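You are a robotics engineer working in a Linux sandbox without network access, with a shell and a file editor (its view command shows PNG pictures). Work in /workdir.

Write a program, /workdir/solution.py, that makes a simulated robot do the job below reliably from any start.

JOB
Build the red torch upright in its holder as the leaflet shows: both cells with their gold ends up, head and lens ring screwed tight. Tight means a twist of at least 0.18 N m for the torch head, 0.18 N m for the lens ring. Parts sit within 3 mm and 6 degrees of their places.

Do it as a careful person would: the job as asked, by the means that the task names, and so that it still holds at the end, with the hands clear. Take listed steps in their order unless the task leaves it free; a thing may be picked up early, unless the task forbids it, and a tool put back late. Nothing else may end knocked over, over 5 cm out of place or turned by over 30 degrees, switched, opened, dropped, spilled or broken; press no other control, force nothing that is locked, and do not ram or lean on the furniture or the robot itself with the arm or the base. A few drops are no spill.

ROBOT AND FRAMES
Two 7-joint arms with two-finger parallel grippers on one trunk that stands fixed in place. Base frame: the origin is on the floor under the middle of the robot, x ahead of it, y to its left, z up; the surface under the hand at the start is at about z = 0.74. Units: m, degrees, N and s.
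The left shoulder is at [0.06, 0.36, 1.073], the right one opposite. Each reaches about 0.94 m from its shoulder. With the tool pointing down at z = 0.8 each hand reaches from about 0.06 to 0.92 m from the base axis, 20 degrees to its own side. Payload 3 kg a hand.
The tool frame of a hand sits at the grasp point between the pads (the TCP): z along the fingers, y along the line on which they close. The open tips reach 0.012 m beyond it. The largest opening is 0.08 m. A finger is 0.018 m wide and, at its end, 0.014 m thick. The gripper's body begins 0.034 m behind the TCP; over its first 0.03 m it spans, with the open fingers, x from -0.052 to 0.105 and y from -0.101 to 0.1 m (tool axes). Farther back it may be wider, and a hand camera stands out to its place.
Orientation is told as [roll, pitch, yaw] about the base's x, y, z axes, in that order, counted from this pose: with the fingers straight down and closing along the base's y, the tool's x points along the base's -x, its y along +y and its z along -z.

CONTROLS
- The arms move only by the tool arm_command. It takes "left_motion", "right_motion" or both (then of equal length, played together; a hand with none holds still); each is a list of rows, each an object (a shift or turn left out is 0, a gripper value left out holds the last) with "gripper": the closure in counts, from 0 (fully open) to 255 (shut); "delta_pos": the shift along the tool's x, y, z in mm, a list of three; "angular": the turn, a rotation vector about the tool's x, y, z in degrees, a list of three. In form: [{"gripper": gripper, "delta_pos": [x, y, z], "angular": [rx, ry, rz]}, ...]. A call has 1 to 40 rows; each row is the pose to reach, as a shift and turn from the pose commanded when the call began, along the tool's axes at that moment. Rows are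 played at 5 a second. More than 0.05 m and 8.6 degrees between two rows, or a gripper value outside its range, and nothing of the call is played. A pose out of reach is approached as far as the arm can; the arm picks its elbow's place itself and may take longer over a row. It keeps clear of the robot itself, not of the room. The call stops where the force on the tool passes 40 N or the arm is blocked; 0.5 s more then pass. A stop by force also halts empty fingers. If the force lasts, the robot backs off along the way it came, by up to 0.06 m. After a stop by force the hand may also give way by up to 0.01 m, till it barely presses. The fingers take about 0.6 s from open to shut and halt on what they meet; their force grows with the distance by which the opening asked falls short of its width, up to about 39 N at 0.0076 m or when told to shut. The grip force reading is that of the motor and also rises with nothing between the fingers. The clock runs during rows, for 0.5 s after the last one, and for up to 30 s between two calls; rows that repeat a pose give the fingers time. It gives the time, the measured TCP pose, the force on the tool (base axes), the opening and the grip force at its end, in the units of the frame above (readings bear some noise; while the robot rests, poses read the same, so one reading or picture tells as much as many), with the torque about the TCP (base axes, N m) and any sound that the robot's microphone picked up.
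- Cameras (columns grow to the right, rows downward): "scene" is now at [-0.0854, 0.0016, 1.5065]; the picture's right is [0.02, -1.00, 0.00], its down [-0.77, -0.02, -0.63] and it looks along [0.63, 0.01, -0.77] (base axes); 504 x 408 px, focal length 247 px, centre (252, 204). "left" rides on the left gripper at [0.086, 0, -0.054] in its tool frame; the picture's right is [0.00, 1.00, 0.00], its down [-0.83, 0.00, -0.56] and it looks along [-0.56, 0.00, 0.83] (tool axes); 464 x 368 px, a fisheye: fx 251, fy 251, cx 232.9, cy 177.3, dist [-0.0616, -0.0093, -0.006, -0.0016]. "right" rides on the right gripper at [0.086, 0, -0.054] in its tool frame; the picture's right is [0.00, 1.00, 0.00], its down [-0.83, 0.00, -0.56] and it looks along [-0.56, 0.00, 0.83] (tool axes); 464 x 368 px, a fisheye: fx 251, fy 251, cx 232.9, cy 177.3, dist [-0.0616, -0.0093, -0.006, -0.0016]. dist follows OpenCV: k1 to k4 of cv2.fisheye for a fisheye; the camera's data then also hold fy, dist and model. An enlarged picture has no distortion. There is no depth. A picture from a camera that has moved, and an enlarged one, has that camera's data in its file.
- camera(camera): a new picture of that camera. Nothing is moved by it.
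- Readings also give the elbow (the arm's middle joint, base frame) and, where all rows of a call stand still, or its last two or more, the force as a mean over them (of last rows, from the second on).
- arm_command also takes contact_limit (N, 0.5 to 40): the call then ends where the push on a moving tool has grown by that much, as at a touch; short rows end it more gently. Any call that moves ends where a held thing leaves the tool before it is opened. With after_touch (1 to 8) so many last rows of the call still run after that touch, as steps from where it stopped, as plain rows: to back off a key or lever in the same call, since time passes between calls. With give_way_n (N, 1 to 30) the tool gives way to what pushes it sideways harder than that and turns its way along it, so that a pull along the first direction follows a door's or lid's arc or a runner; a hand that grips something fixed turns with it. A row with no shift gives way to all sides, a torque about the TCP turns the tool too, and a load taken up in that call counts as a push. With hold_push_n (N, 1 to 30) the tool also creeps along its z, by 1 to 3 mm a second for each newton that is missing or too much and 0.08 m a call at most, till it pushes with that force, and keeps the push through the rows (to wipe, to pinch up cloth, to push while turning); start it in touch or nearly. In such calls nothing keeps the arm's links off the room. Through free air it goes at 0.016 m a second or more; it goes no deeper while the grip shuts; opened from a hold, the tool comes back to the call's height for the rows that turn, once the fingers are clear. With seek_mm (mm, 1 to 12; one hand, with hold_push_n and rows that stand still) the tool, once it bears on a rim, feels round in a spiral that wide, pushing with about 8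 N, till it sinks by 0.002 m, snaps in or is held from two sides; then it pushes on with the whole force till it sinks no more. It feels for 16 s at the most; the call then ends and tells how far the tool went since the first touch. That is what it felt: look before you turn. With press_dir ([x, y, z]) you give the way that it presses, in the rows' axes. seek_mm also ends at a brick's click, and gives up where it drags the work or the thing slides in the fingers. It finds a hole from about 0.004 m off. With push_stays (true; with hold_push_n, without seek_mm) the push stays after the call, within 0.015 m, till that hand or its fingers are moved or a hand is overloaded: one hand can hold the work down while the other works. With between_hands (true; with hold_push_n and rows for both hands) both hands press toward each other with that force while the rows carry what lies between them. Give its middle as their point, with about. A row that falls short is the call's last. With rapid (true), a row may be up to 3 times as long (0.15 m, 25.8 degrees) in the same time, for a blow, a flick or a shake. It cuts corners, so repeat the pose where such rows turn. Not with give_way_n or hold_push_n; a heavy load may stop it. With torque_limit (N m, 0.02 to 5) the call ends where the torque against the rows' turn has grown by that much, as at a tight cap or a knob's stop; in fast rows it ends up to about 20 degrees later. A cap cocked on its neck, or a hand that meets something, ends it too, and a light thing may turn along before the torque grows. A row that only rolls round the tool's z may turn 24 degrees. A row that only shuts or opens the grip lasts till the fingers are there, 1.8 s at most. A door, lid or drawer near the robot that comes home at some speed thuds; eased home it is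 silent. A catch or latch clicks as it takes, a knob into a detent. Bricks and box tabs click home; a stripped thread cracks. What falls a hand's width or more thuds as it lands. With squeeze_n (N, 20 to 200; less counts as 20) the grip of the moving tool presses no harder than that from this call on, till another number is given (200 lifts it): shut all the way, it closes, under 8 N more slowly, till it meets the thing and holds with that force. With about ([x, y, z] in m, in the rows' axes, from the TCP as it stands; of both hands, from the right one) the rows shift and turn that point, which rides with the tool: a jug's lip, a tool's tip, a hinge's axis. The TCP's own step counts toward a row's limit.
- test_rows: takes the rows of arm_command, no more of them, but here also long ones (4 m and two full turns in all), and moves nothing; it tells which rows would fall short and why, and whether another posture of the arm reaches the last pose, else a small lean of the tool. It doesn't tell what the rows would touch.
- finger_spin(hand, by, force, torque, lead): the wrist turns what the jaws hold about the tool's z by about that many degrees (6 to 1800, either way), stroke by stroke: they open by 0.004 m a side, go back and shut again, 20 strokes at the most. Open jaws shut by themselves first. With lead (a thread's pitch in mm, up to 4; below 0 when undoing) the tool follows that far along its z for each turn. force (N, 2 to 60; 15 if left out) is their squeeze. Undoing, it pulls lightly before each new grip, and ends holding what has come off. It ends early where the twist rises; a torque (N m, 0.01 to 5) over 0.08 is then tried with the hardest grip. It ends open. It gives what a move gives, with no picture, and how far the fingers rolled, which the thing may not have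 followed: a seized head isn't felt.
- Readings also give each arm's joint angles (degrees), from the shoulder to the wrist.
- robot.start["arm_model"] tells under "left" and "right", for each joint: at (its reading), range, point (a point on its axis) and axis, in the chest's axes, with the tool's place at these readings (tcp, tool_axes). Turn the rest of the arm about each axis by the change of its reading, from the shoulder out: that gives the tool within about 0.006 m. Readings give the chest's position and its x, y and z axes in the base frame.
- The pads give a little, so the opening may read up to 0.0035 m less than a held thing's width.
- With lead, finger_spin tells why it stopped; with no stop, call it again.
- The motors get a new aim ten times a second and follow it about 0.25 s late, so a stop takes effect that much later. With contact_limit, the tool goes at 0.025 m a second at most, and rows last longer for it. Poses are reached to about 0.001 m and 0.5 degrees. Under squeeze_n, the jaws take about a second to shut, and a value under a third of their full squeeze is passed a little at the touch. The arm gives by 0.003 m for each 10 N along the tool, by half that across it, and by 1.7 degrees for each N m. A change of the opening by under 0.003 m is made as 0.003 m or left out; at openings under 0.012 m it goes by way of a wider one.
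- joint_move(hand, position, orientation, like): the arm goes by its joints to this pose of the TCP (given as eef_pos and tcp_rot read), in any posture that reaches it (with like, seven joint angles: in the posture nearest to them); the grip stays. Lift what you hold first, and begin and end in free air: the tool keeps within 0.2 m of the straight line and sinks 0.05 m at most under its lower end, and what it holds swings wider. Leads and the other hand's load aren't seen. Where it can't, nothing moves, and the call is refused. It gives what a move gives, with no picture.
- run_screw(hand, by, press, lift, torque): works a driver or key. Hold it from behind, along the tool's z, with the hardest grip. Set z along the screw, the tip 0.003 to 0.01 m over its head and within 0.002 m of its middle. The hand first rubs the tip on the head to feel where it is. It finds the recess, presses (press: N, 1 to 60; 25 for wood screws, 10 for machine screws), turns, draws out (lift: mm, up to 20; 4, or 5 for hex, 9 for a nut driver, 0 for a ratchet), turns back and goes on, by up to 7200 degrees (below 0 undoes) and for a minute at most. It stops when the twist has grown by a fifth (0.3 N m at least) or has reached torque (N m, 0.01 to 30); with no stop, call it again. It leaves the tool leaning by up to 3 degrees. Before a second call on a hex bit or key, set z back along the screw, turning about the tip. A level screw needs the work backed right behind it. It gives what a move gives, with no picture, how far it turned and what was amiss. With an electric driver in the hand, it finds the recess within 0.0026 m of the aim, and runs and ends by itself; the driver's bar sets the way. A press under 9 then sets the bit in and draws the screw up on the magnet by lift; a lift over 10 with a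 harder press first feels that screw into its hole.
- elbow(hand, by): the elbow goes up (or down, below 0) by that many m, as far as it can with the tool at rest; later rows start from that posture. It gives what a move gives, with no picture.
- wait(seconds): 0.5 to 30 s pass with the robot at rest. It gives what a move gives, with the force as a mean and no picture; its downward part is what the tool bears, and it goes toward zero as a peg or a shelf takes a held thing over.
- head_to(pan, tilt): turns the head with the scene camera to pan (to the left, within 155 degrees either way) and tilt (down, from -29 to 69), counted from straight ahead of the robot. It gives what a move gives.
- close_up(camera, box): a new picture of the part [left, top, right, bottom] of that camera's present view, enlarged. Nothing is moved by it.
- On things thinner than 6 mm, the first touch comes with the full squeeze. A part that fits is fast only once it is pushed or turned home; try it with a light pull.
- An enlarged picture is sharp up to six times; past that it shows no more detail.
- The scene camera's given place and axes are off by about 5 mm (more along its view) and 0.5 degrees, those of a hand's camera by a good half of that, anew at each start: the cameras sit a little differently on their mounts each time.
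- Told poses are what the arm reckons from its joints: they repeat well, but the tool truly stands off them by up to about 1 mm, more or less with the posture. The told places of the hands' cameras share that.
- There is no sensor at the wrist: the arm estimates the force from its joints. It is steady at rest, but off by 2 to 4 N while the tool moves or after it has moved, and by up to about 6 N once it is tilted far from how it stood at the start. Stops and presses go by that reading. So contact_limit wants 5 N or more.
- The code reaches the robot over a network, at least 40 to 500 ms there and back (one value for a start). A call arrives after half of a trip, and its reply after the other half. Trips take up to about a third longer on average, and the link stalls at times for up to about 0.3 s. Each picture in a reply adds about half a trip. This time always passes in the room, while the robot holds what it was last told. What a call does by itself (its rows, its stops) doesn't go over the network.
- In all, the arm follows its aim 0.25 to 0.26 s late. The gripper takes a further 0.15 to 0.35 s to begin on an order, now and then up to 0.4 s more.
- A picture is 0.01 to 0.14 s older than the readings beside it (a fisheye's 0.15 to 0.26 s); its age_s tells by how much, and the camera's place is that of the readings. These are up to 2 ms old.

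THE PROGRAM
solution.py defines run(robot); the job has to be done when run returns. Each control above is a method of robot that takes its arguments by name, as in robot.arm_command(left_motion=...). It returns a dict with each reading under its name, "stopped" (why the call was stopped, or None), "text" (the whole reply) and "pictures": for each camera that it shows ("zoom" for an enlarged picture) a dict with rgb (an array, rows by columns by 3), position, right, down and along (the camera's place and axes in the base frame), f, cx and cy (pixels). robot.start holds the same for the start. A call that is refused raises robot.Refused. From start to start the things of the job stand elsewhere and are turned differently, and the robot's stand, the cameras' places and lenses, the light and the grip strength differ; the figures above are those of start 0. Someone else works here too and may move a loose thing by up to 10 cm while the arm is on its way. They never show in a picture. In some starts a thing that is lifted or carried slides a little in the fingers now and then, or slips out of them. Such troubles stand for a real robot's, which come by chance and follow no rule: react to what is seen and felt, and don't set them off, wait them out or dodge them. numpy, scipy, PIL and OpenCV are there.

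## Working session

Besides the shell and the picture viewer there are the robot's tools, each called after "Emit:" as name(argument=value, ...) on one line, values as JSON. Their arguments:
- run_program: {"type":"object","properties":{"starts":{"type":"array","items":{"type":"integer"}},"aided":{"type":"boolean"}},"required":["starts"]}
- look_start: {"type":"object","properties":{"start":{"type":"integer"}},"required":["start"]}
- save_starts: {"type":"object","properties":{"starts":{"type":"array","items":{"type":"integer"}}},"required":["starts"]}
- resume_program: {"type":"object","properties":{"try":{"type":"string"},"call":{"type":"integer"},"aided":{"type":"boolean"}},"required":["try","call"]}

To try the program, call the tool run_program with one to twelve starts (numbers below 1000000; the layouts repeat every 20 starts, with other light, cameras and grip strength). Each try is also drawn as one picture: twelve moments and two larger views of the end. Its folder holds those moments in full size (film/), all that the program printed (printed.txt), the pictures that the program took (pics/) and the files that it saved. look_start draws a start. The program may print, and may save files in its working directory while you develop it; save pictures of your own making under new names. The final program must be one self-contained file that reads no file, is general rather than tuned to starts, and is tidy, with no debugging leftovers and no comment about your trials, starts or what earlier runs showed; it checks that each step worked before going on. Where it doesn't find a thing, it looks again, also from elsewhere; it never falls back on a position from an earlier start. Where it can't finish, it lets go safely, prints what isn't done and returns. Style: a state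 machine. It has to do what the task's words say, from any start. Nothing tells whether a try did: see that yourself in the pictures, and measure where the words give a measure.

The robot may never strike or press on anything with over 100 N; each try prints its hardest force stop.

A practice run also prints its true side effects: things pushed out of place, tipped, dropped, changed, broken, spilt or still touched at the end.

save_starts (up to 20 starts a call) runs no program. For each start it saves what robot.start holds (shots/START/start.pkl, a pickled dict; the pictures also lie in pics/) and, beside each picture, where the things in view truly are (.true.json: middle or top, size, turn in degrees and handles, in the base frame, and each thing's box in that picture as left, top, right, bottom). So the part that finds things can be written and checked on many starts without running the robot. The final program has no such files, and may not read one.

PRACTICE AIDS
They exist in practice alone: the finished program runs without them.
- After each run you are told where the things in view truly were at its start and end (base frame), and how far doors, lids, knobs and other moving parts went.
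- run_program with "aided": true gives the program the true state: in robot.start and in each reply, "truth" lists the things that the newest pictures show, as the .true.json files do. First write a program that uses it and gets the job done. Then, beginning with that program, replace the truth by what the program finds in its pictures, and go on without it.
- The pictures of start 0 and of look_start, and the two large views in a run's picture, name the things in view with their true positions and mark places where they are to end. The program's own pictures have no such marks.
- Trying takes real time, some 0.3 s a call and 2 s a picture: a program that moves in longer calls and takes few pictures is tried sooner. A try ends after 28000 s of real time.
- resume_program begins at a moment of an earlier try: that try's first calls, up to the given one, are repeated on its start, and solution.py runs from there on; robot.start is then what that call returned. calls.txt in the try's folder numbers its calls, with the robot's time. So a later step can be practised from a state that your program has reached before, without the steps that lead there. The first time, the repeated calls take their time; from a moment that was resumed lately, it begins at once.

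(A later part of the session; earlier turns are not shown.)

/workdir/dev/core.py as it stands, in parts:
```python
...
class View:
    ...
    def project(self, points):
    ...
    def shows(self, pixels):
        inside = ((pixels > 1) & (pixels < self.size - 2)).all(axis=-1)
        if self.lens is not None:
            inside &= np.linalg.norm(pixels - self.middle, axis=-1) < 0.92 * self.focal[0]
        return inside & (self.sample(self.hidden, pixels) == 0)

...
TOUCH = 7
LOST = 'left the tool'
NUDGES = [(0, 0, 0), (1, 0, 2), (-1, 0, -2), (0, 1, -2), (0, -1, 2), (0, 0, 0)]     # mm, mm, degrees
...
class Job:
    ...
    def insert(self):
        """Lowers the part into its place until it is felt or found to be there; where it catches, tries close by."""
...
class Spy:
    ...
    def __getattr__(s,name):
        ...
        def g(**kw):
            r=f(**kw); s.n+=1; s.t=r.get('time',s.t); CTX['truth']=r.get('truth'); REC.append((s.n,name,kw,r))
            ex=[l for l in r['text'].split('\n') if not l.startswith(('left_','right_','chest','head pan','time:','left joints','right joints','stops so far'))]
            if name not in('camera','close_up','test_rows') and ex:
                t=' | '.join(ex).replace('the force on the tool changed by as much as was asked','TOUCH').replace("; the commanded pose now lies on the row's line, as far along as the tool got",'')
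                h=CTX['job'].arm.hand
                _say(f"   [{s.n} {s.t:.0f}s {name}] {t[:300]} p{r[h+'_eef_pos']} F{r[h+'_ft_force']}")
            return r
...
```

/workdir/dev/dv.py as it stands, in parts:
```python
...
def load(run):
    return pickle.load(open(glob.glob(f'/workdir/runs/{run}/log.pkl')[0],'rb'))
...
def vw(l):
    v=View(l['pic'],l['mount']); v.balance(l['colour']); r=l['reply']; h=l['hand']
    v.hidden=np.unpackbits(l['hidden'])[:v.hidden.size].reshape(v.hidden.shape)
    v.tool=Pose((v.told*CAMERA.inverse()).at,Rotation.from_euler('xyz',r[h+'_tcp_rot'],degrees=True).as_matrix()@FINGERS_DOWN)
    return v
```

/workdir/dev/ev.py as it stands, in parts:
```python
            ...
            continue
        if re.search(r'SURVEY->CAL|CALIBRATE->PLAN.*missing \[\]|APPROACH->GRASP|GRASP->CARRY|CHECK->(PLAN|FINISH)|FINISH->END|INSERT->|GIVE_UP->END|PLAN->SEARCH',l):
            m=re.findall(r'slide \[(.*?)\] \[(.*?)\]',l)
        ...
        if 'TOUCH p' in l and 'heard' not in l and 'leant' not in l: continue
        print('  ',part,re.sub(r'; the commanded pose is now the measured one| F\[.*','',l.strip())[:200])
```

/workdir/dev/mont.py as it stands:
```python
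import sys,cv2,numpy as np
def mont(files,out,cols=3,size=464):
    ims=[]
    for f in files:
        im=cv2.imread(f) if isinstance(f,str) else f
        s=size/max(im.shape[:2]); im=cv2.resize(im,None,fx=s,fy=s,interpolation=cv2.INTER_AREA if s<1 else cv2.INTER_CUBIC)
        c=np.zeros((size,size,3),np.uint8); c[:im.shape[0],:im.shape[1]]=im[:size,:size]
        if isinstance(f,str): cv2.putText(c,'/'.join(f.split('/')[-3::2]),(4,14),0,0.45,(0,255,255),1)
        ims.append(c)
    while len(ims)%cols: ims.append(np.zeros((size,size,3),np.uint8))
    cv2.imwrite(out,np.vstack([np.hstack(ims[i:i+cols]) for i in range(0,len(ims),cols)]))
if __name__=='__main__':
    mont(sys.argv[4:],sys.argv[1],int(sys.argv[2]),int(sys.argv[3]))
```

Emit:
run_program(starts=[0,1,3,4,9,10,14,15,16,17,18,19], aided=true)

```text
start 0: the program ran to its end; ended at 392 s after 190 calls; force stops 0; side effects: none; picture: runs/021_start0/film.png
truly, at the start (base frame, m): torch barrel middle [0.634, 0.269, 0.808], turned -122.0 degrees; round cell middle [0.476, -0.089, 0.765], turned -83.0 degrees; round cell middle [0.517, 0.31, 0.765], turned 32.0 degrees; lamp insert middle [0.56, 0.157, 0.75], turned 143.0 degrees; mirror cup middle [0.513, 0.041, 0.758], turned -2.0 degrees; torch head middle [0.569, -0.206, 0.765], turned -101.0 degrees; lens ring middle [0.563, -0.098, 0.749], turned -133.0 degrees; lantern globe middle [0.54, -0.325, 0.782], turned -90.0 degrees; leaflet middle [0.806, -0.037, 0.873], turned -99.0 degrees; diffuser middle [0.53, -0.43, 0.775], turned -90.0 degrees; lantern hood middle [0.69, -0.36, 0.763], turned -90.0 degrees
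truly, at the end (base frame, m): torch barrel middle [0.63, 0.03, 0.818], turned 150.0 degrees; round cell middle [0.631, 0.03, 0.853], turned 40.0 degrees; lamp insert middle [0.411, 0.416, 0.735], turned 129.0 degrees; mirror cup middle [0.513, 0.041, 0.758], turned -2.0 degrees; torch head middle [0.569, -0.206, 0.765], turned -101.0 degrees; lens ring middle [0.563, -0.098, 0.749], turned -133.0 degrees; lantern globe middle [0.54, -0.325, 0.782], turned -90.0 degrees; diffuser middle [0.53, -0.43, 0.775], turned -90.0 degrees; lantern hood middle [0.69, -0.36, 0.763], turned -90.0 degrees; lantern base middle [0.63, -0.55, 0.815], turned -90.0 degrees; thumb nut middle [0.5, -0.52, 0.748], turned -90.0 degrees; thumb nut middle [0.5, -0.58, 0.748], turned -90.0 degrees; leaflet middle [0.899, -0.55, 0.873], turned -90.0 degrees; leaflet middle [0.806, -0.037, 0.873], turned -99.0 degrees
Not done: the lamp insert was not found. Left to do: lamp insert, head, mirror cup, lens ring

start 1: the program ran to its end; ended at 391 s after 179 calls; force stops 0; side effects: none; picture: runs/021_start1/film.png
truly, at the start (base frame, m): torch barrel middle [0.499, -0.051, 0.808], turned -113.0 degrees; round cell middle [0.629, 0.114, 0.765], turned -12.0 degrees; round cell middle [0.695, -0.108, 0.765], turned 158.0 degrees; lamp insert middle [0.711, 0.133, 0.75], turned 90.0 degrees; mirror cup middle [0.682, 0.034, 0.758], turned -135.0 degrees; torch head middle [0.444, -0.223, 0.765], turned 7.0 degrees; lens ring middle [0.568, -0.128, 0.749], turned 21.0 degrees; lantern globe middle [0.54, -0.375, 0.782], turned -90.0 degrees; diffuser middle [0.53, -0.48, 0.775], turned -90.0 degrees; leaflet middle [0.9, 0.035, 0.873], turned -102.0 degrees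; lantern hood middle [0.69, -0.41, 0.763], turned -90.0 degrees; thumb nut middle [0.5, -0.57, 0.748], turned -90.0 degrees; lantern base middle [0.63, -0.6, 0.815], turned -90.0 degrees; thumb nut middle [0.5, -0.63, 0.748], turned -90.0 degrees
truly, at the end (base frame, m): torch barrel middle [0.63, -0.02, 0.818], turned -90.0 degrees; lamp insert middle [0.63, -0.02, 0.889], turned 90.0 degrees; mirror cup middle [0.705, 0.007, 0.757], turned -139.0 degrees; torch head middle [0.63, -0.02, 0.901], turned -12.0 degrees; lens ring middle [0.568, -0.128, 0.749], turned 21.0 degrees; lantern globe middle [0.54, -0.375, 0.782], turned -90.0 degrees; diffuser middle [0.53, -0.48, 0.775], turned -90.0 degrees; lantern hood middle [0.69, -0.41, 0.763], turned -90.0 degrees; lantern base middle [0.63, -0.6, 0.815], turned -90.0 degrees; thumb nut middle [0.5, -0.57, 0.748], turned -90.0 degrees
Not done: there is no room to take the mirror cup. Left to do: mirror cup, lens ring

start 3: the program ran to its end; ended at 420 s after 243 calls; force stops 0; side effects: none; picture: runs/021_start3/film.png
truly, at the start (base frame, m): torch barrel middle [0.456, 0.117, 0.808], turned 114.0 degrees; round cell middle [0.512, 0.058, 0.765], turned -5.0 degrees; round cell middle [0.708, 0.075, 0.765], turned -151.0 degrees; lamp insert middle [0.588, -0.15, 0.75], turned -111.0 degrees; mirror cup middle [0.747, -0.248, 0.758], turned -161.0 degrees; torch head middle [0.727, -0.115, 0.765], turned -168.0 degrees; lens ring middle [0.481, -0.25, 0.749], turned -114.0 degrees; lantern globe middle [0.54, -0.375, 0.782], turned -90.0 degrees; diffuser middle [0.53, -0.48, 0.775], turned -90.0 degrees; lantern hood middle [0.69, -0.41, 0.763], turned -90.0 degrees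; thumb nut middle [0.5, -0.57, 0.748], turned -90.0 degrees; leaflet middle [0.932, -0.034, 0.873], turned -92.0 degrees; thumb nut middle [0.5, -0.63, 0.748], turned -90.0 degrees; lantern base middle [0.63, -0.6, 0.815], turned -90.0 degrees
truly, at the end (base frame, m): torch barrel middle [0.63, -0.02, 0.818], turned 90.0 degrees; round cell middle [0.584, 0.228, 0.753], turned 76.0 degrees; lamp insert middle [0.588, -0.15, 0.75], turned -111.0 degrees; mirror cup middle [0.747, -0.248, 0.758], turned -161.0 degrees; torch head middle [0.727, -0.115, 0.765], turned -168.0 degrees; lens ring middle [0.481, -0.25, 0.749], turned -114.0 degrees; lantern globe middle [0.54, -0.375, 0.782], turned -90.0 degrees; diffuser middle [0.53, -0.48, 0.775], turned -90.0 degrees; lantern hood middle [0.69, -0.41, 0.763], turned -90.0 degrees; lantern base middle [0.63, -0.6, 0.815], turned -90.0 degrees; thumb nut middle [0.5, -0.57, 0.748], turned -90.0 degrees
Not done: the cell could not be put in its place. Left to do: cell, lamp insert, head, mirror cup, lens ring

start 4: the program ran to its end; ended at 268 s after 146 calls; force stops 0; side effects: none; picture: runs/021_start4/film.png
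truly, at the start (base frame, m): torch barrel middle [0.692, -0.141, 0.808], turned -75.0 degrees; round cell middle [0.67, 0.195, 0.765], turned 37.0 degrees; round cell middle [0.657, 0.013, 0.765], turned 148.0 degrees; lamp insert middle [0.463, -0.025, 0.75], turned -6.0 degrees; mirror cup middle [0.666, -0.269, 0.758], turned 162.0 degrees; torch head middle [0.545, -0.229, 0.765], turned -31.0 degrees; lens ring middle [0.391, -0.148, 0.749], turned -156.0 degrees; lantern globe middle [0.49, -0.425, 0.782], turned -90.0 degrees; diffuser middle [0.48, -0.53, 0.775], turned -90.0 degrees; lantern hood middle [0.64, -0.46, 0.763], turned -90.0 degrees; thumb nut middle [0.45, -0.62, 0.748], turned -90.0 degrees; leaflet middle [0.874, -0.08, 0.873], turned -91.0 degrees
truly, at the end (base frame, m): torch barrel middle [0.58, -0.07, 0.818], turned -90.0 degrees; round cell middle [0.58, -0.07, 0.853], turned 33.0 degrees; lamp insert middle [0.701, -0.362, 0.735], turned -73.0 degrees; mirror cup middle [0.666, -0.269, 0.758], turned 162.0 degrees; torch head middle [0.545, -0.229, 0.765], turned -31.0 degrees; lens ring middle [0.391, -0.148, 0.749], turned -156.0 degrees; lantern globe middle [0.49, -0.425, 0.782], turned -90.0 degrees; lantern hood middle [0.64, -0.46, 0.763], turned -90.0 degrees; diffuser middle [0.48, -0.53, 0.775], turned -90.0 degrees; lantern base middle [0.58, -0.65, 0.815], turned -90.0 degrees
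Not done: the lamp insert was not found. Left to do: lamp insert, head, mirror cup, lens ring

start 9: the program ran to its end; ended at 613 s after 233 calls; force stops 0; side effects: none; picture: runs/021_start9/film.png
truly, at the start (base frame, m): torch barrel middle [0.469, -0.119, 0.808], turned -177.0 degrees; round cell middle [0.443, -0.063, 0.765], turned 25.0 degrees; round cell middle [0.558, 0.013, 0.765], turned -31.0 degrees; lamp insert middle [0.682, 0.033, 0.75], turned 158.0 degrees; mirror cup middle [0.586, -0.232, 0.758], turned -169.0 degrees; torch head middle [0.6, 0.097, 0.765], turned -175.0 degrees; lens ring middle [0.56, -0.319, 0.749], turned -117.0 degrees; lantern globe middle [0.49, -0.425, 0.782], turned -90.0 degrees; diffuser middle [0.48, -0.53, 0.775], turned -90.0 degrees; lantern hood middle [0.64, -0.46, 0.763], turned -90.0 degrees; leaflet middle [0.842, -0.021, 0.873], turned -89.0 degrees; thumb nut middle [0.45, -0.62, 0.748], turned -90.0 degrees; lantern base middle [0.58, -0.65, 0.815], turned -90.0 degrees; thumb nut middle [0.45, -0.68, 0.748], turned -90.0 degrees
truly, at the end (base frame, m): torch barrel middle [0.58, -0.07, 0.818], turned -149.0 degrees; mirror cup middle [0.58, -0.07, 0.917], turned -175.0 degrees; torch head middle [0.58, -0.07, 0.901], turned 165.0 degrees; lens ring middle [0.58, -0.07, 0.929], turned -131.0 degrees; lantern globe middle [0.49, -0.425, 0.782], turned -90.0 degrees; lantern hood middle [0.64, -0.46, 0.763], turned -90.0 degrees; diffuser middle [0.48, -0.53, 0.775], turned -90.0 degrees; lantern base middle [0.58, -0.65, 0.815], turned -90.0 degrees
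The torch is built.

start 10: the program ran to its end; ended at 264 s after 148 calls; force stops 0; side effects: none; picture: runs/021_start10/film.png
truly, at the start (base frame, m): torch barrel middle [0.47, -0.124, 0.808], turned -110.0 degrees; round cell middle [0.749, -0.155, 0.765], turned 172.0 degrees; round cell middle [0.516, 0.174, 0.765], turned 142.0 degrees; lamp insert middle [0.636, 0.109, 0.75], turned 77.0 degrees; mirror cup middle [0.573, -0.165, 0.758], turned -99.0 degrees; torch head middle [0.478, -0.025, 0.765], turned 151.0 degrees; lens ring middle [0.515, -0.277, 0.749], turned -15.0 degrees; lantern globe middle [0.54, -0.425, 0.782], turned -90.0 degrees; lantern hood middle [0.69, -0.46, 0.763], turned -90.0 degrees; diffuser middle [0.53, -0.53, 0.775], turned -90.0 degrees; thumb nut middle [0.5, -0.62, 0.748], turned -90.0 degrees; lantern base middle [0.63, -0.65, 0.815], turned -90.0 degrees
truly, at the end (base frame, m): torch barrel middle [0.63, -0.07, 0.818], turned -150.0 degrees; round cell middle [0.63, -0.07, 0.853], turned 178.0 degrees; round cell middle [0.63, -0.07, 0.803], turned 141.0 degrees; lamp insert middle [0.63, -0.07, 0.889], turned 75.0 degrees; mirror cup middle [0.573, -0.166, 0.758], turned -99.0 degrees; torch head middle [0.536, -0.129, 0.763], turned -169.0 degrees; lens ring middle [0.515, -0.277, 0.749], turned -15.0 degrees; lantern globe middle [0.54, -0.425, 0.782], turned -90.0 degrees; diffuser middle [0.53, -0.53, 0.775], turned -90.0 degrees; lantern hood middle [0.69, -0.46, 0.763], turned -90.0 degrees; lantern base middle [0.63, -0.65, 0.815], turned -90.0 degrees; thumb nut middle [0.5, -0.62, 0.748], turned -90.0 degrees
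Not done: there is no room to take the head. Left to do: head, mirror cup, lens ring

start 14: the program ran to its end; ended at 928 s after 436 calls; force stops 0; side effects: none; picture: runs/021_start14/film.png
truly, at the start (base frame, m): torch barrel middle [0.806, 0.21, 0.808], turned -151.0 degrees; round cell middle [0.543, 0.276, 0.765], turned 3.0 degrees; round cell middle [0.601, 0.111, 0.765], turned 10.0 degrees; lamp insert middle [0.696, 0.184, 0.75], turned 49.0 degrees; mirror cup middle [0.793, -0.022, 0.758], turned -119.0 degrees; torch head middle [0.621, -0.062, 0.765], turned 12.0 degrees; lens ring middle [0.748, -0.136, 0.749], turned -25.0 degrees; lantern globe middle [0.59, -0.325, 0.782], turned -90.0 degrees; diffuser middle [0.58, -0.43, 0.775], turned -90.0 degrees; lantern hood middle [0.74, -0.36, 0.763], turned -90.0 degrees
truly, at the end (base frame, m): torch barrel middle [0.68, 0.03, 0.818], turned -148.0 degrees; mirror cup middle [0.681, 0.03, 0.917], turned 7.0 degrees; torch head middle [0.68, 0.03, 0.901], turned 0.0 degrees; lens ring middle [0.584, -0.155, 0.749], turned 176.0 degrees; lantern globe middle [0.59, -0.325, 0.782], turned -90.0 degrees; diffuser middle [0.58, -0.43, 0.775], turned -90.0 degrees; lantern hood middle [0.74, -0.36, 0.763], turned -90.0 degrees; thumb nut middle [0.55, -0.52, 0.748], turned -90.0 degrees; lantern base middle [0.68, -0.55, 0.815], turned -90.0 degrees; thumb nut middle [0.55, -0.58, 0.748], turned -90.0 degrees
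Not done: the lens ring could not be put in its place. Left to do: lens ring

start 15: the program ran to its end; ended at 575 s after 226 calls; force stops 0; side effects: none; picture: runs/021_start15/film.png
truly, at the start (base frame, m): torch barrel middle [0.588, -0.236, 0.808], turned 159.0 degrees; round cell middle [0.627, 0.098, 0.765], turned -110.0 degrees; round cell middle [0.54, 0.045, 0.765], turned -19.0 degrees; lamp insert middle [0.624, 0.022, 0.75], turned -118.0 degrees; mirror cup middle [0.419, -0.115, 0.758], turned -143.0 degrees; torch head middle [0.457, 0.067, 0.765], turned -18.0 degrees; lens ring middle [0.424, -0.235, 0.749], turned 6.0 degrees; lantern globe middle [0.49, -0.425, 0.782], turned -90.0 degrees; diffuser middle [0.48, -0.53, 0.775], turned -90.0 degrees; lantern hood middle [0.64, -0.46, 0.763], turned -90.0 degrees; thumb nut middle [0.45, -0.62, 0.748], turned -90.0 degrees; lantern base middle [0.58, -0.65, 0.815], turned -90.0 degrees; leaflet middle [0.884, -0.083, 0.873], turned -87.0 degrees; thumb nut middle [0.45, -0.68, 0.748], turned -90.0 degrees
truly, at the end (base frame, m): torch barrel middle [0.58, -0.07, 0.818], turned 31.0 degrees; mirror cup middle [0.58, -0.07, 0.917], turned -142.0 degrees; torch head middle [0.58, -0.07, 0.901], turned 32.0 degrees; lens ring middle [0.58, -0.07, 0.929], turned -4.0 degrees; lantern globe middle [0.49, -0.425, 0.782], turned -90.0 degrees; lantern hood middle [0.64, -0.46, 0.763], turned -90.0 degrees; diffuser middle [0.48, -0.53, 0.775], turned -90.0 degrees; lantern base middle [0.58, -0.65, 0.815], turned -90.0 degrees
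The torch is built.

start 16: the program ran to its end; ended at 378 s after 159 calls; force stops 0; side effects: none; picture: runs/021_start16/film.png
truly, at the start (base frame, m): torch barrel middle [0.711, 0.227, 0.808], turned -41.0 degrees; round cell middle [0.621, 0.235, 0.765], turned 106.0 degrees; round cell middle [0.794, 0.028, 0.765], turned -83.0 degrees; lamp insert middle [0.57, 0.359, 0.75], turned 80.0 degrees; mirror cup middle [0.515, -0.073, 0.758], turned 159.0 degrees; torch head middle [0.516, 0.049, 0.765], turned 52.0 degrees; lens ring middle [0.669, -0.128, 0.749], turned 44.0 degrees; lantern globe middle [0.59, -0.325, 0.782], turned -90.0 degrees; diffuser middle [0.58, -0.43, 0.775], turned -90.0 degrees; thumb nut middle [0.55, -0.52, 0.748], turned -90.0 degrees; lantern hood middle [0.74, -0.36, 0.763], turned -90.0 degrees; thumb nut middle [0.55, -0.58, 0.748], turned -90.0 degrees; lantern base middle [0.68, -0.55, 0.815], turned -90.0 degrees
truly, at the end (base frame, m): torch barrel middle [0.68, 0.03, 0.818], turned -90.0 degrees; round cell middle [0.68, 0.03, 0.853], turned -76.0 degrees; lamp insert middle [0.639, 0.603, 0.723], turned 46.0 degrees; mirror cup middle [0.515, -0.073, 0.758], turned 159.0 degrees; torch head middle [0.516, 0.049, 0.765], turned 52.0 degrees; lens ring middle [0.669, -0.128, 0.749], turned 44.0 degrees; lantern globe middle [0.59, -0.325, 0.782], turned -90.0 degrees; diffuser middle [0.58, -0.43, 0.775], turned -90.0 degrees; lantern hood middle [0.74, -0.36, 0.763], turned -90.0 degrees; thumb nut middle [0.55, -0.52, 0.748], turned -90.0 degrees; lantern base middle [0.68, -0.55, 0.815], turned -90.0 degrees; thumb nut middle [0.55, -0.58, 0.748], turned -90.0 degrees
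Not done: the lamp insert was not found. Left to do: lamp insert, head, mirror cup, lens ring

start 17: the program ran to its end; ended at 172 s after 87 calls; force stops 0; side effects: none; picture: runs/021_start17/film.png
truly, at the start (base frame, m): torch barrel middle [0.842, 0.067, 0.808], turned -169.0 degrees; round cell middle [0.78, 0.052, 0.765], turned 126.0 degrees; round cell middle [0.704, -0.18, 0.765], turned 49.0 degrees; lamp insert middle [0.612, -0.06, 0.75], turned 166.0 degrees; mirror cup middle [0.704, 0.068, 0.758], turned 98.0 degrees; torch head middle [0.608, -0.184, 0.765], turned -34.0 degrees; lens ring middle [0.617, -0.327, 0.749], turned 177.0 degrees; lantern globe middle [0.64, -0.425, 0.782], turned -90.0 degrees; diffuser middle [0.63, -0.53, 0.775], turned -90.0 degrees; lantern hood middle [0.79, -0.46, 0.763], turned -90.0 degrees; thumb nut middle [0.6, -0.62, 0.748], turned -90.0 degrees
truly, at the end (base frame, m): torch barrel middle [0.73, -0.07, 0.818], turned 150.0 degrees; round cell middle [0.73, -0.07, 0.803], turned 126.0 degrees; round cell middle [0.638, -0.15, 0.753], turned 180.0 degrees; lamp insert middle [0.612, -0.06, 0.75], turned 166.0 degrees; mirror cup middle [0.704, 0.068, 0.758], turned 98.0 degrees; torch head middle [0.608, -0.184, 0.765], turned -34.0 degrees; lens ring middle [0.617, -0.327, 0.749], turned 177.0 degrees; lantern globe middle [0.64, -0.425, 0.782], turned -90.0 degrees; diffuser middle [0.63, -0.53, 0.775], turned -90.0 degrees; lantern hood middle [0.79, -0.46, 0.763], turned -90.0 degrees; thumb nut middle [0.6, -0.62, 0.748], turned -90.0 degrees
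Not done: there is no room to take the cell. Left to do: cell, lamp insert, head, mirror cup, lens ring

start 18: the program ran to its end; ended at 510 s after 284 calls; force stops 0; side effects: none; picture: runs/021_start18/film.png
truly, at the start (base frame, m): torch barrel middle [0.578, -0.205, 0.808], turned -17.0 degrees; round cell middle [0.625, 0.084, 0.765], turned -4.0 degrees; round cell middle [0.49, 0.12, 0.765], turned 90.0 degrees; lamp insert middle [0.76, 0.103, 0.75], turned -114.0 degrees; mirror cup middle [0.675, -0.27, 0.758], turned 171.0 degrees; torch head middle [0.758, 0.028, 0.765], turned -30.0 degrees; lens ring middle [0.573, -0.311, 0.749], turned 126.0 degrees; lantern globe middle [0.59, -0.425, 0.782], turned -90.0 degrees; diffuser middle [0.58, -0.53, 0.775], turned -90.0 degrees; lantern hood middle [0.74, -0.46, 0.763], turned -90.0 degrees
truly, at the end (base frame, m): torch barrel middle [0.68, -0.07, 0.818], turned -30.0 degrees; round cell middle [0.651, 0.261, 0.753], turned -99.0 degrees; lamp insert middle [0.76, 0.103, 0.75], turned -114.0 degrees; mirror cup middle [0.675, -0.27, 0.758], turned 171.0 degrees; torch head middle [0.758, 0.028, 0.765], turned -30.0 degrees; lens ring middle [0.573, -0.311, 0.749], turned 126.0 degrees; lantern globe middle [0.59, -0.425, 0.782], turned -90.0 degrees; diffuser middle [0.58, -0.53, 0.775], turned -90.0 degrees; lantern hood middle [0.74, -0.46, 0.763], turned -90.0 degrees; leaflet middle [0.918, -0.179, 0.873], turned -92.0 degrees; thumb nut middle [0.55, -0.62, 0.748], turned -90.0 degrees; lantern base middle [0.68, -0.65, 0.815], turned -90.0 degrees
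Not done: the cell could not be put in its place. Left to do: cell, lamp insert, head, mirror cup, lens ring

start 19: the program ran to its end; ended at 483 s after 252 calls; force stops 0; side effects: none; picture: runs/021_start19/film.png
truly, at the start (base frame, m): torch barrel middle [0.534, 0.118, 0.808], turned -45.0 degrees; round cell middle [0.605, 0.215, 0.765], turned 72.0 degrees; round cell middle [0.396, 0.061, 0.765], turned -25.0 degrees; lamp insert middle [0.737, 0.223, 0.75], turned -145.0 degrees; mirror cup middle [0.686, 0.008, 0.758], turned -148.0 degrees; torch head middle [0.678, 0.133, 0.765], turned -9.0 degrees; lens ring middle [0.492, -0.069, 0.749], turned -133.0 degrees; lantern globe middle [0.49, -0.375, 0.782], turned -90.0 degrees; lantern hood middle [0.64, -0.41, 0.763], turned -90.0 degrees; diffuser middle [0.48, -0.48, 0.775], turned -90.0 degrees; leaflet middle [0.883, -0.05, 0.873], turned -101.0 degrees
truly, at the end (base frame, m): torch barrel middle [0.58, -0.02, 0.818], turned -30.0 degrees; round cell middle [0.518, 0.293, 0.753], turned -98.0 degrees; lamp insert middle [0.737, 0.223, 0.75], turned -145.0 degrees; mirror cup middle [0.686, 0.008, 0.758], turned -148.0 degrees; torch head middle [0.678, 0.133, 0.765], turned -9.0 degrees; lens ring middle [0.492, -0.069, 0.749], turned -133.0 degrees; lantern globe middle [0.49, -0.375, 0.782], turned -90.0 degrees; lantern hood middle [0.64, -0.41, 0.763], turned -90.0 degrees; diffuser middle [0.48, -0.48, 0.775], turned -90.0 degrees; lantern base middle [0.58, -0.6, 0.815], turned -90.0 degrees; thumb nut middle [0.45, -0.57, 0.748], turned -90.0 degrees; leaflet middle [0.849, -0.6, 0.873], turned -90.0 degrees
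Not done: the cell could not be put in its place. Left to do: cell, lamp insert, head, mirror cup, lens ring
```

```bash
cd /workdir; cat > dev/ev2.py <<'EOF'
"""Events around drops: python3 dev/ev2.py RUN [maxlines]"""
import sys,re
on=False;n=0
for l in open(f'/workdir/runs/{sys.argv[1]}/dbg.txt'):
    l=l.rstrip()
    if 'DROP ' in l or 'left the tool' in l: on=True
    if not on: continue
    if 'INSERT->' in l or 'SCREW->' in l: on=False
    if 'TOUCH p' in l and 'heard' not in l and 'leant' not in l and 'stopped in' in l and len(sys.argv)<5: continue
    n+=1
    if n<=int((sys.argv+[0,0])[3] or 0): continue
    print(re.sub(r'; the commanded pose is now the measured one| F\[.*','',l.strip())[:230])
    if len(sys.argv)>2 and n>=int(sys.argv[2]): break
EOF
for s in 3 18; do echo == $s; python3 dev/ev2.py 021_start$s 24; done
```

```text
== 3
DROP cell h 0.035 tilt 31
stock - [] + ['cell [0.722 0.075 0.753]']
84 142s SEARCH->PLAN  <cell [0.722 0.075 0.753] 89 0.97>
truth [('d cell', [0.63, -0.02, 0.803], 0), ('d cell', [0.722, 0.074, 0.753], 90)]
84 142s PLAN->APPROACH cell left at [0.7369 0.0762 0.7564] yaw 5 tilt 0 clear 34 spare 40
88 152s APPROACH->GRASP  share 0.98 moved 1.3 lean 89
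92 161s GRASP->SET_DOWN gap 0.0253 held [39.6 -0.1  3.4] ax [-57.3  -0.1] share 0.85
97 175s SET_DOWN->PLAN  to [0.634 0.231 0.757] yaw -193 tilt 0 lean 91
97 175s PLAN->APPROACH cell left at [0.6343 0.2309 0.756 ] yaw -13 tilt 0 clear 118 spare 182
102 185s APPROACH->GRASP  share 0.99 moved 0.7 lean 89
106 194s GRASP->SET_DOWN gap 0.0253 held [-40.1   0.5   2.7] ax [57.3 -0.9] share 0.56
110 202s SET_DOWN->PLAN  to [0.601 0.231 0.756] yaw -13 tilt 0 lean 90
110 202s PLAN->APPROACH cell left at [0.6019 0.2309 0.756 ] yaw -13 tilt 0 clear 118 spare 213
114 206s APPROACH->GRASP  share 0.99 moved 1.7 lean 89
118 215s GRASP->SET_DOWN gap 0.0251 held [-40.    0.3   2.6] ax [57.3 -0.5] share 0.56
122 222s SET_DOWN->PLAN  to [0.601 0.231 0.756] yaw -13 tilt 0 lean 90
122 222s PLAN->APPROACH cell left at [0.6025 0.2314 0.756 ] yaw -13 tilt 0 clear 118 spare 213
126 225s APPROACH->GRASP  share 0.99 moved 8.1 lean 89
130 233s GRASP->SET_DOWN gap 0.0253 held [-40.1  -0.2   3.6] ax [57.3  0.1] share 0.55
134 240s SET_DOWN->PLAN  to [0.569 0.232 0.757] yaw -14 tilt 0 lean 90
134 240s PLAN->APPROACH cell left at [0.5695 0.231  0.756 ] yaw -14 tilt 0 clear 121 spare 244
138 243s APPROACH->GRASP  share 0.99 moved 6.6 lean 89
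142 253s GRASP->SET_DOWN gap 0.0254 held [-40.4   0.3   3.1] ax [57.3 -0.5] share 0.55
146 260s SET_DOWN->PLAN  to [0.569 0.232 0.756] yaw -14 tilt 0 lean 90
== 18
[66 120s arm_command] heard: thud | stopped in row 17 (right hand): the held thing left the tool p[0.609, 0.0014, 0.9527]
67 121s CARRY->SEARCH
stock - [] + ['cell [0.478 0.122 0.753]']
71 124s SEARCH->PLAN  <cell [0.478 0.122 0.753] 88 0.92>
truth [('d cell', [0.625, 0.084, 0.765], 0), ('d cell', [0.477, 0.122, 0.753], 90)]
71 124s PLAN->APPROACH cell right at [0.6234 0.0829 0.783 ] yaw 28 tilt 0 clear 39 spare 61
75 136s APPROACH->GRASP  share 0.95 moved 3.6 lean 0
79 144s GRASP->CARRY gap 0.026 held [-0.6  0.  43.1] ax [0. 0.] share 0.99
[80 147s arm_command] stopped in row 7 (right hand): the held thing left the tool p[0.6253, 0.0832, 0.9086]
81 148s CARRY->SEARCH
stock - [] + ['cell [0.631 0.004 0.765]']
85 152s SEARCH->PLAN  <cell [0.631 0.004 0.765] 180 0.98>
truth []
85 152s PLAN->APPROACH cell right at [0.4904 0.1111 0.7567] yaw 139 tilt -20 clear 29 spare 76
89 164s APPROACH->GRASP  share 0.91 moved 1.1 lean 89
93 173s GRASP->SET_DOWN gap 0.0255 held [-37.9  -0.4  19.4] ax [52.9  0.4] share 0.99
97 183s SET_DOWN->PLAN  to [ 0.518 -0.026  0.783] yaw 126 tilt 66 lean 1
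97 183s PLAN->APPROACH cell right at [ 0.5198 -0.0278  0.783 ] yaw 26 tilt 0 clear 70 spare 189
101 191s APPROACH->GRASP  share 0.99 moved 3.4 lean 0
105 199s GRASP->CARRY gap 0.026 held [ 0.3  0.  42.5] ax [ 0. -0.] share 0.94
110 209s INSERT->CHECK  slide [-0.2 -0.1  0. ] [0.1 0.2 0. ] 0.91 z 116.9
[211 375s arm_command] stopped in row 7 (left hand): the held thing left the tool p[0.6022, 0.2632, 0.8268]
212 377s SET_DOWN->SEARCH  to [0.601 0.263 0.756] yaw -10 tilt 0 lean 90
stock - [] + ['cell [0.655 0.239 0.754]']
```

```bash
cd /workdir && for s in 0 4 16 1 10 17; do echo == $s; python3 dev/ev2.py 021_start$s | tail -n 12 | cut -c1-200 | grep -v "PLAN->GIVE\|GIVE_UP->\|stock"; done
```

```text
== 0
125 255s PLAN->APPROACH cell left at [ 0.499  -0.1002  0.756 ] yaw -207 tilt -10 clear 16 spare 52
130 271s APPROACH->GRASP  share 0.99 moved 0.1 lean 89
134 280s GRASP->SET_DOWN gap 0.0255 held [-40.1   0.6  10.8] ax [56.4 -0.7] share 0.55
138 292s SET_DOWN->PLAN  to [0.615 0.392 0.784] yaw -87 tilt 70 lean 10
138 292s PLAN->APPROACH cell left at [0.6162 0.3875 0.783 ] yaw -27 tilt 0 clear 142 spare 219
142 300s APPROACH->GRASP  share 0.97 moved 0.9 lean 0
146 308s GRASP->CARRY gap 0.0255 held [ 0.6  0.1 42.9] ax [-0.1 -0. ] share 0.98
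151 320s INSERT->CHECK  slide [-0.  -0.1 -0. ] [0.1 0.1 0. ] 0.81 z 116.9
DROP lamp insert h 0.031 tilt 0
189 386s SEARCH->GIVE_UP  <lamp insert [0.571 0.224 0.75 ] 0 0.00> <lamp insert [0.566 0.224 0.75 ] 0 0.00> <lamp insert [0.57 0.23 0.75] 0 0.00> <lamp insert [0.424 0.377 0.755] 89 0.15> <lamp insert
truth [('insert', [0.412, 0.416, 0.735], 179)]
== 4
DROP cell h 0.028 tilt 0
85 150s SEARCH->PLAN  <cell [0.671 0.194 0.765] 0 0.92>
truth [('d cell', [0.671, 0.195, 0.765], 0), ('d cell', [0.58, -0.07, 0.803], 0)]
85 150s PLAN->APPROACH cell left at [0.6712 0.1943 0.783 ] yaw -35 tilt 0 clear 80 spare 143
89 161s APPROACH->GRASP  share 0.97 moved 0.5 lean 0
93 169s GRASP->CARRY gap 0.0255 held [ 0.   0.2 43.5] ax [0. 0.] share 0.98
98 181s INSERT->CHECK  slide [-0.1 -0.1  0.1] [0.1 0.1 0. ] 0.97 z 115.9
DROP lamp insert h 0.024 tilt 0
145 259s SEARCH->GIVE_UP  <lamp insert [ 0.528 -0.076  0.755] 91 0.25> <lamp insert [ 0.524 -0.076  0.755] 90 0.13> <lamp insert [ 0.535 -0.128  0.755] 91 0.28> <lamp insert [ 0.538 -0.119  0.755] 89 
truth [('insert', [0.685, -0.342, 0.735], 175)]
== 16
65 157s PLAN->APPROACH barrel left at [0.6121 0.4761 0.7599] yaw 12 tilt 0 clear 56 spare 207
70 169s APPROACH->GRASP  share 0.81 moved 2.2 lean 91
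74 182s GRASP->SET_DOWN gap 0.0319 held [-104.8    1.2    2. ] ax [57.3 -0.4] share 0.91
78 195s SET_DOWN->PLAN  to [0.647 0.514 0.845] yaw -75 tilt 90 lean 1
78 195s PLAN->APPROACH barrel left at [0.6479 0.516  0.862 ] yaw -55 tilt 0 clear 34 spare 175
82 204s APPROACH->GRASP  share 0.70 moved 1.1 lean 0
86 217s GRASP->CARRY gap 0.0325 held [ -0.8   0.1 122. ] ax [0. 0.] share 0.74
91 232s INSERT->CHECK  slide [-0.3  0.1  0. ] [ 0.2 -0.1  0. ] 0.71 z 9.5
DROP lamp insert h 0.033 tilt 27
158 371s SEARCH->GIVE_UP  <lamp insert [0.562 0.498 0.755] 91 0.12> <lamp insert [0.545 0.484 0.75 ] 0 0.00>
truth [('insert', [0.639, 0.603, 0.723], 178)]
== 1
141 232s SEARCH->PLAN  <head [ 0.435 -0.246  0.765] 0 0.39> <head [ 0.435 -0.246  0.765] 0 0.41> <head [ 0.436 -0.246  0.765] 0 0.74>
truth [('h head', [0.436, -0.246, 0.765], 0)]
141 232s PLAN->APPROACH head right at [ 0.4357 -0.2462  0.781 ] yaw -13 tilt 10 clear 48 spare 348
145 241s APPROACH->GRASP  share 0.68 moved 1.2 lean 0
149 248s GRASP->CARRY gap 0.0494 held [-7.4 -0.1 40.2] ax [10.1  0. ] share 0.65
153 258s INSERT->SCREW  slide [-0.6 -0.1  0.7] [0.  0.1 0. ] 0.65 z 139.4
DROP mirror cup h 0.029 tilt -27
178 384s SEARCH->PLAN  <mirror cup [0.706 0.007 0.757] 60 0.75>
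truth [('or cup', [0.705, 0.007, 0.757], 59)]
== 10
100 181s SEARCH->PLAN  <cell [ 0.748 -0.153  0.765] 0 0.87>
truth [('d cell', [0.749, -0.154, 0.765], 0), ('d cell', [0.63, -0.07, 0.803], 0)]
100 181s PLAN->APPROACH cell right at [ 0.7475 -0.1527  0.783 ] yaw 7 tilt 0 clear 26 spare 59
104 192s APPROACH->GRASP  share 0.98 moved 0.3 lean 0
108 199s GRASP->CARRY gap 0.0254 held [-0.5  0.3 43.7] ax [ 0.1 -0. ] share 1.00
113 210s INSERT->CHECK  slide [ 0.1  0.1 -0. ] [-0.2 -0.1 -0. ] 0.99 z 115.2
DROP head h 0.025 tilt 0
147 255s SEARCH->PLAN  <head [ 0.534 -0.128  0.763] 81 0.78>
truth [('h head', [0.536, -0.129, 0.763], 81)]
== 17
DROP cell h 0.021 tilt 0
69 127s SEARCH->PLAN  <cell [ 0.637 -0.151  0.753] 89 0.84>
truth [('d cell', [0.78, 0.052, 0.765], 0), ('d cell', [0.638, -0.15, 0.753], 90)]
70 138s PLAN->APPROACH cell left at [0.7801 0.052  0.783 ] yaw -43 tilt -20 clear 24 spare 48
74 143s APPROACH->GRASP  share 0.99 moved 0.7 lean 0
78 151s GRASP->CARRY gap 0.0254 held [15.7 -0.  40.1] ax [-19.6   0. ] share 0.88
83 162s INSERT->CHECK  slide [-0.9 -0.1  2.2] [-2.8  0.   1. ] 0.74 z 117.2
```

```bash
cd /workdir && grep -h "DROP \|left the tool" runs/021_start*/dbg.txt | cut -c1-110 | grep -v "^DROP cell\|^DROP head" | head -30; cat > dev/t_l.py <<'EOF'
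import sys; sys.path.insert(0,'/workdir/dev')
from dv import *
ims=[]
for r in ('021_start0','021_start4','021_start16'):
    d=load(r); last=None
    for n,name,kw,rep in d['rec']:
        for t in rep.get('truth') or []:
            if 'lamp' in t['name']:
                c=np.round(t['centre'],3)
                if last is None or np.abs(c-last).max()>.002: print(r,n,round(rep.get('time',0)),c,round(t['tilt'])); last=c
    best=None
    for l in d['log']:
        for t in l['truth'] or []:
            if 'lamp' in t['name'] and t['centre'][2]<.74:
                v=vw(l); p=v.project(np.array(t['centre']))
                if v.shows(p):
                    k=v.focal[0]/np.linalg.norm(v.eye-t['centre'])
                    if best is None or k>best[0]: best=(k,l,p)
    if best:
        k,l,p=best; h=int(k*.04); im=cv2.getRectSubPix(l['pic']['rgb'][...,::-1].copy(),(2*h,2*h),tuple(map(float,p))); ims.append(cv2.resize(im,(300,300),interpolation=cv2.INTER_CUBIC))
cv2.imwrite('view/a.png',np.hstack(ims))
EOF
python3 dev/t_l.py
```

```text
DROP barrel h 0.024 tilt 44
DROP lamp insert h 0.031 tilt 0
DROP mirror cup h 0.029 tilt -27
   [46 80s arm_command] stopped in row 4 (right hand): the held thing left the tool; the commanded pose is now
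DROP barrel h 0.031 tilt 0
DROP lamp insert h 0.023 tilt 0
   [138 291s arm_command] stopped in row 5 (left hand): the held thing left the tool; the commanded pose is no
   [152 321s arm_command] stopped in row 5 (left hand): the held thing left the tool; the commanded pose is no
DROP mirror cup h 0.026 tilt 36
   [270 628s arm_command] heard: thud | stopped in row 11 (right hand): the held thing left the tool; the comm
   [296 674s arm_command] stopped in row 4 (right hand): the held thing left the tool; the commanded pose is n
   [418 890s arm_command] stopped in row 9 (right hand): the held thing left the tool; the commanded pose is n
DROP barrel h 0.023 tilt 40
DROP barrel h 0.036 tilt 44
DROP lamp insert h 0.033 tilt 27
   [66 120s arm_command] heard: thud | stopped in row 17 (right hand): the held thing left the tool; the comma
   [80 147s arm_command] stopped in row 7 (right hand): the held thing left the tool; the commanded pose is no
   [211 375s arm_command] stopped in row 7 (left hand): the held thing left the tool; the commanded pose is no
   [264 470s arm_command] heard: thud | stopped in row 9 (left hand): the held thing left the tool; the comman
   [93 181s arm_command] stopped in row 14 (left hand): the held thing left the tool; the commanded pose is no
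   [144 284s arm_command] stopped in row 5 (left hand): the held thing left the tool; the commanded pose is no
   [158 312s arm_command] stopped in row 4 (left hand): the held thing left the tool; the commanded pose is no
   [172 341s arm_command] stopped in row 6 (left hand): the held thing left the tool; the commanded pose is no
   [246 470s arm_command] stopped in row 4 (left hand): the held thing left the tool; the commanded pose is no
DROP lamp insert h 0.024 tilt 0
   [66 129s arm_command] stopped in row 4 (right hand): the held thing left the tool; the commanded pose is no
   [145 291s arm_command] stopped in row 8 (left hand): the held thing left the tool; the commanded pose is no
DROP lens ring h 0.050 tilt 35
021_start0 1 4 [0.56  0.157 0.75 ] 0
021_start0 163 338 [0.559 0.158 0.819] 1
021_start0 164 339 [0.599 0.193 0.748] 180
021_start0 165 340 [0.595 0.197 0.735] 177
021_start0 166 343 [0.568 0.224 0.735] 175
021_start0 167 345 [0.554 0.238 0.734] 179
021_start0 168 0 [0.552 0.24  0.735] 176
021_start0 169 0 [0.516 0.278 0.735] 175
021_start0 170 0 [0.5   0.296 0.735] 180
021_start0 171 0 [0.482 0.315 0.735] 176
021_start0 172 354 [0.45  0.35  0.735] 177
021_start0 173 356 [0.437 0.364 0.735] 178
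021_start0 175 0 [0.412 0.393 0.735] 177
021_start0 176 0 [0.41  0.395 0.735] 176
021_start0 177 363 [0.408 0.4   0.735] 179
021_start0 178 364 [0.409 0.4   0.733] 179
021_start0 179 0 [0.409 0.401 0.735] 179
021_start0 180 369 [0.409 0.405 0.735] 177
021_start0 182 372 [0.415 0.408 0.735] 178
021_start0 183 0 [0.412 0.41  0.735] 177
021_start0 184 378 [0.409 0.413 0.735] 177
021_start0 187 385 [0.409 0.415 0.735] 178
021_start0 189 0 [0.412 0.416 0.735] 179
021_start4 1 4 [ 0.463 -0.025  0.75 ] 0
021_start4 110 198 [ 0.462 -0.025  0.82 ] 1
021_start4 111 200 [0.493 0.008 0.748] 180
021_start4 112 201 [0.496 0.003 0.735] 176
021_start4 113 204 [ 0.515 -0.039  0.735] 176
021_start4 114 205 [ 0.523 -0.057  0.735] 175
021_start4 115 0 [ 0.524 -0.06   0.735] 176
021_start4 116 0 [ 0.527 -0.084  0.735] 176
021_start4 117 0 [ 0.527 -0.091  0.735] 176
021_start4 118 214 [ 0.527 -0.112  0.735] 176
021_start4 119 216 [ 0.528 -0.118  0.735] 175
021_start4 121 0 [ 0.537 -0.134  0.735] 175
021_start4 122 0 [ 0.542 -0.141  0.735] 175
021_start4 123 224 [ 0.552 -0.157  0.735] 175
021_start4 124 225 [ 0.558 -0.166  0.735] 175
021_start4 125 227 [ 0.562 -0.172  0.735] 175
021_start4 127 0 [ 0.572 -0.187  0.735] 175
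021_start4 128 0 [ 0.578 -0.196  0.735] 175
021_start4 129 0 [ 0.583 -0.204  0.735] 175
021_start4 130 236 [ 0.592 -0.216  0.735] 175
021_start4 131 238 [ 0.599 -0.226  0.735] 175
021_start4 132 239 [ 0.603 -0.232  0.735] 175
021_start4 134 245 [ 0.621 -0.257  0.735] 175
021_start4 135 246 [ 0.626 -0.264  0.735] 175
021_start4 136 247 [ 0.63  -0.27   0.735] 175
021_start4 138 0 [ 0.641 -0.285  0.735] 175
021_start4 139 0 [ 0.646 -0.292  0.735] 175
021_start4 140 0 [ 0.652 -0.3    0.735] 175
021_start4 141 258 [ 0.665 -0.317  0.735] 175
021_start4 142 259 [ 0.67  -0.323  0.735] 175
021_start4 144 0 [ 0.68  -0.336  0.735] 175
021_start4 145 0 [ 0.685 -0.342  0.735] 175
021_start4 146 267 [ 0.7   -0.362  0.735] 175
021_start16 1 4 [0.57  0.359 0.75 ] 0
021_start16 135 323 [0.567 0.361 0.784] 28
021_start16 136 324 [0.496 0.402 0.748] 180
021_start16 137 326 [0.501 0.41  0.735] 180
021_start16 138 330 [0.534 0.459 0.735] 176
021_start16 139 332 [0.547 0.479 0.735] 178
021_start16 140 0 [0.55  0.484 0.735] 175
021_start16 141 0 [0.57  0.514 0.735] 177
021_start16 142 0 [0.588 0.539 0.735] 178
021_start16 143 340 [0.615 0.579 0.735] 178
021_start16 144 341 [0.629 0.598 0.736] 180
021_start16 145 0 [0.634 0.604 0.735] 178
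021_start16 146 346 [0.638 0.612 0.723] 180
021_start16 148 0 [0.637 0.61  0.723] 180
021_start16 149 353 [0.636 0.607 0.723] 180
021_start16 151 357 [0.635 0.605 0.723] 180
021_start16 153 362 [0.637 0.603 0.723] 180
021_start16 156 369 [0.639 0.603 0.723] 178
```

View /workdir/view/a.png

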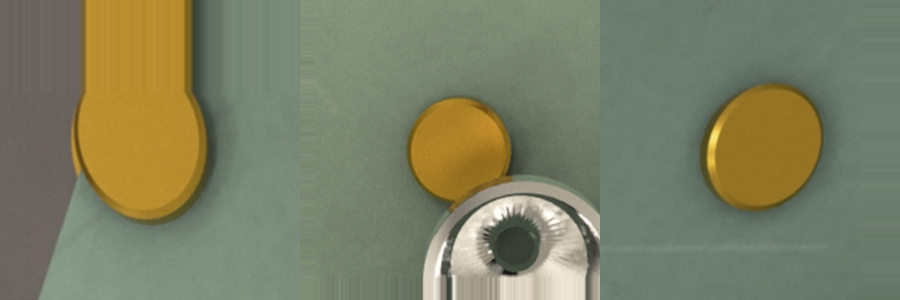

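```bash
cd /workdir && cat > dev/t_slip.py <<'EOF'
import sys; sys.path.insert(0,'/workdir/dev')
from dv import *
import os
for f in sorted(sum((glob.glob(f'runs/{p}*/log.pkl') for p in sys.argv[1:]),[])):
    txt=open(f.replace('log.pkl','dbg.txt')).read()
    if 'left the tool' not in txt: continue
    d=pickle.load(open(f,'rb')); rec=d['rec']
    for i,(n,name,kw,r) in enumerate(rec):
        if 'left the tool' not in (r.get('stopped') or ''): continue
        h='left' if 'left_motion' in kw else 'right'
        prev=next(x for x in rec[i-1::-1] if h+'_eef_pos' in x[3])[3]
        p0,p1=np.array(prev[h+'_eef_pos']),np.array(r[h+'_eef_pos'])
        tp=min(rec[i-1][3].get('truth') or [dict(name='?',centre=p0)],key=lambda t:np.linalg.norm(t['centre']-p0))
        after=[t for x in rec[i:i+5] for t in x[3].get('truth') or [] if t['name']==tp['name'] and not any(np.allclose(t['centre'],u['centre'],atol=.002) and u is not tp for u in rec[i-1][3].get('truth') or [])]
        a=after[-1] if after else None
        print(f.split('/')[1],n,tp['name'][-6:],f"lean0 {tp.get('tilt',0):.0f} up {(p1-p0)[2]*1e3:.0f} side {np.linalg.norm((p1-p0)[:2])*1e3:.0f}",'thud'*('thud' in r['text']),a and f"-> moved {np.linalg.norm((a['centre']-p0)[:2])*1e3:.0f} z {a['centre'][2]:.3f} lean {a['tilt']:.0f}")
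EOF
python3 dev/t_slip.py 01 02
```

```text
Traceback (most recent call last):
  File "/workdir/dev/t_slip.py", line 5, in <module>
    txt=open(f.replace('log.pkl','dbg.txt')).read()
        ~~~~^^^^^^^^^^^^^^^^^^^^^^^^^^^^^^^^
FileNotFoundError: [Errno 2] No such file or directory: 'runs/011_start17/dbg.txt'
```

```bash
cd /workdir && python3 dev/t_slip.py 017 018 02 | cut -c1-120
```

```text
017_start8 40 d cell lean0 1 up 71 side 0  -> moved 1 z 0.765 lean 0
018_start10 71 d cell lean0 0 up 84 side 106  -> moved 50 z 0.753 lean 90
018_start6 54 d cell lean0 0 up 67 side 78  -> moved 74 z 0.753 lean 90
018_start8 102 h head lean0 1 up 113 side 41  -> moved 105 z 0.766 lean 179
018_start9 54 d cell lean0 0 up 81 side 45  -> moved 54 z 0.753 lean 90
021_start10 46 barrel lean0 0 up 64 side 1  -> moved 1 z 0.808 lean 0
021_start14 138 insert lean0 0 up 87 side 0  -> moved 30 z 0.750 lean 0
021_start14 152 insert lean0 0 up 87 side 0  -> moved 33 z 0.750 lean 0
021_start14 270 s ring lean0 0 up 207 side 0 thud -> moved 49 z 0.766 lean 132
021_start14 296 s ring lean0 180 up 63 side 1  None
021_start14 418 s ring lean0 180 up 47 side 1  -> moved 7 z 0.754 lean 169
021_start18 66 d cell lean0 0 up 170 side 168 thud -> moved 13 z 0.753 lean 90
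021_start18 80 d cell lean0 0 up 126 side 0  -> moved 87 z 0.767 lean 166
021_start18 211 d cell lean0 90 up 69 side 1  -> moved 59 z 0.753 lean 90
021_start18 264 d cell lean0 0 up 164 side 1 thud -> moved 38 z 0.753 lean 90
021_start19 93 d cell lean0 90 up 71 side 54  -> moved 48 z 0.753 lean 90
021_start19 144 d cell lean0 90 up 69 side 1  -> moved 2 z 0.753 lean 90
021_start19 158 d cell lean0 90 up 67 side 1  -> moved 12 z 0.753 lean 90
021_start19 172 d cell lean0 90 up 69 side 2  -> moved 18 z 0.753 lean 90
021_start19 246 d cell lean0 90 up 62 side 0  -> moved 13 z 0.753 lean 90
021_start9 66 d cell lean0 0 up 40 side 0  -> moved 8 z 0.765 lean 0
021_start9 145 insert lean0 0 up 134 side 1  -> moved 53 z 0.750 lean 0
```

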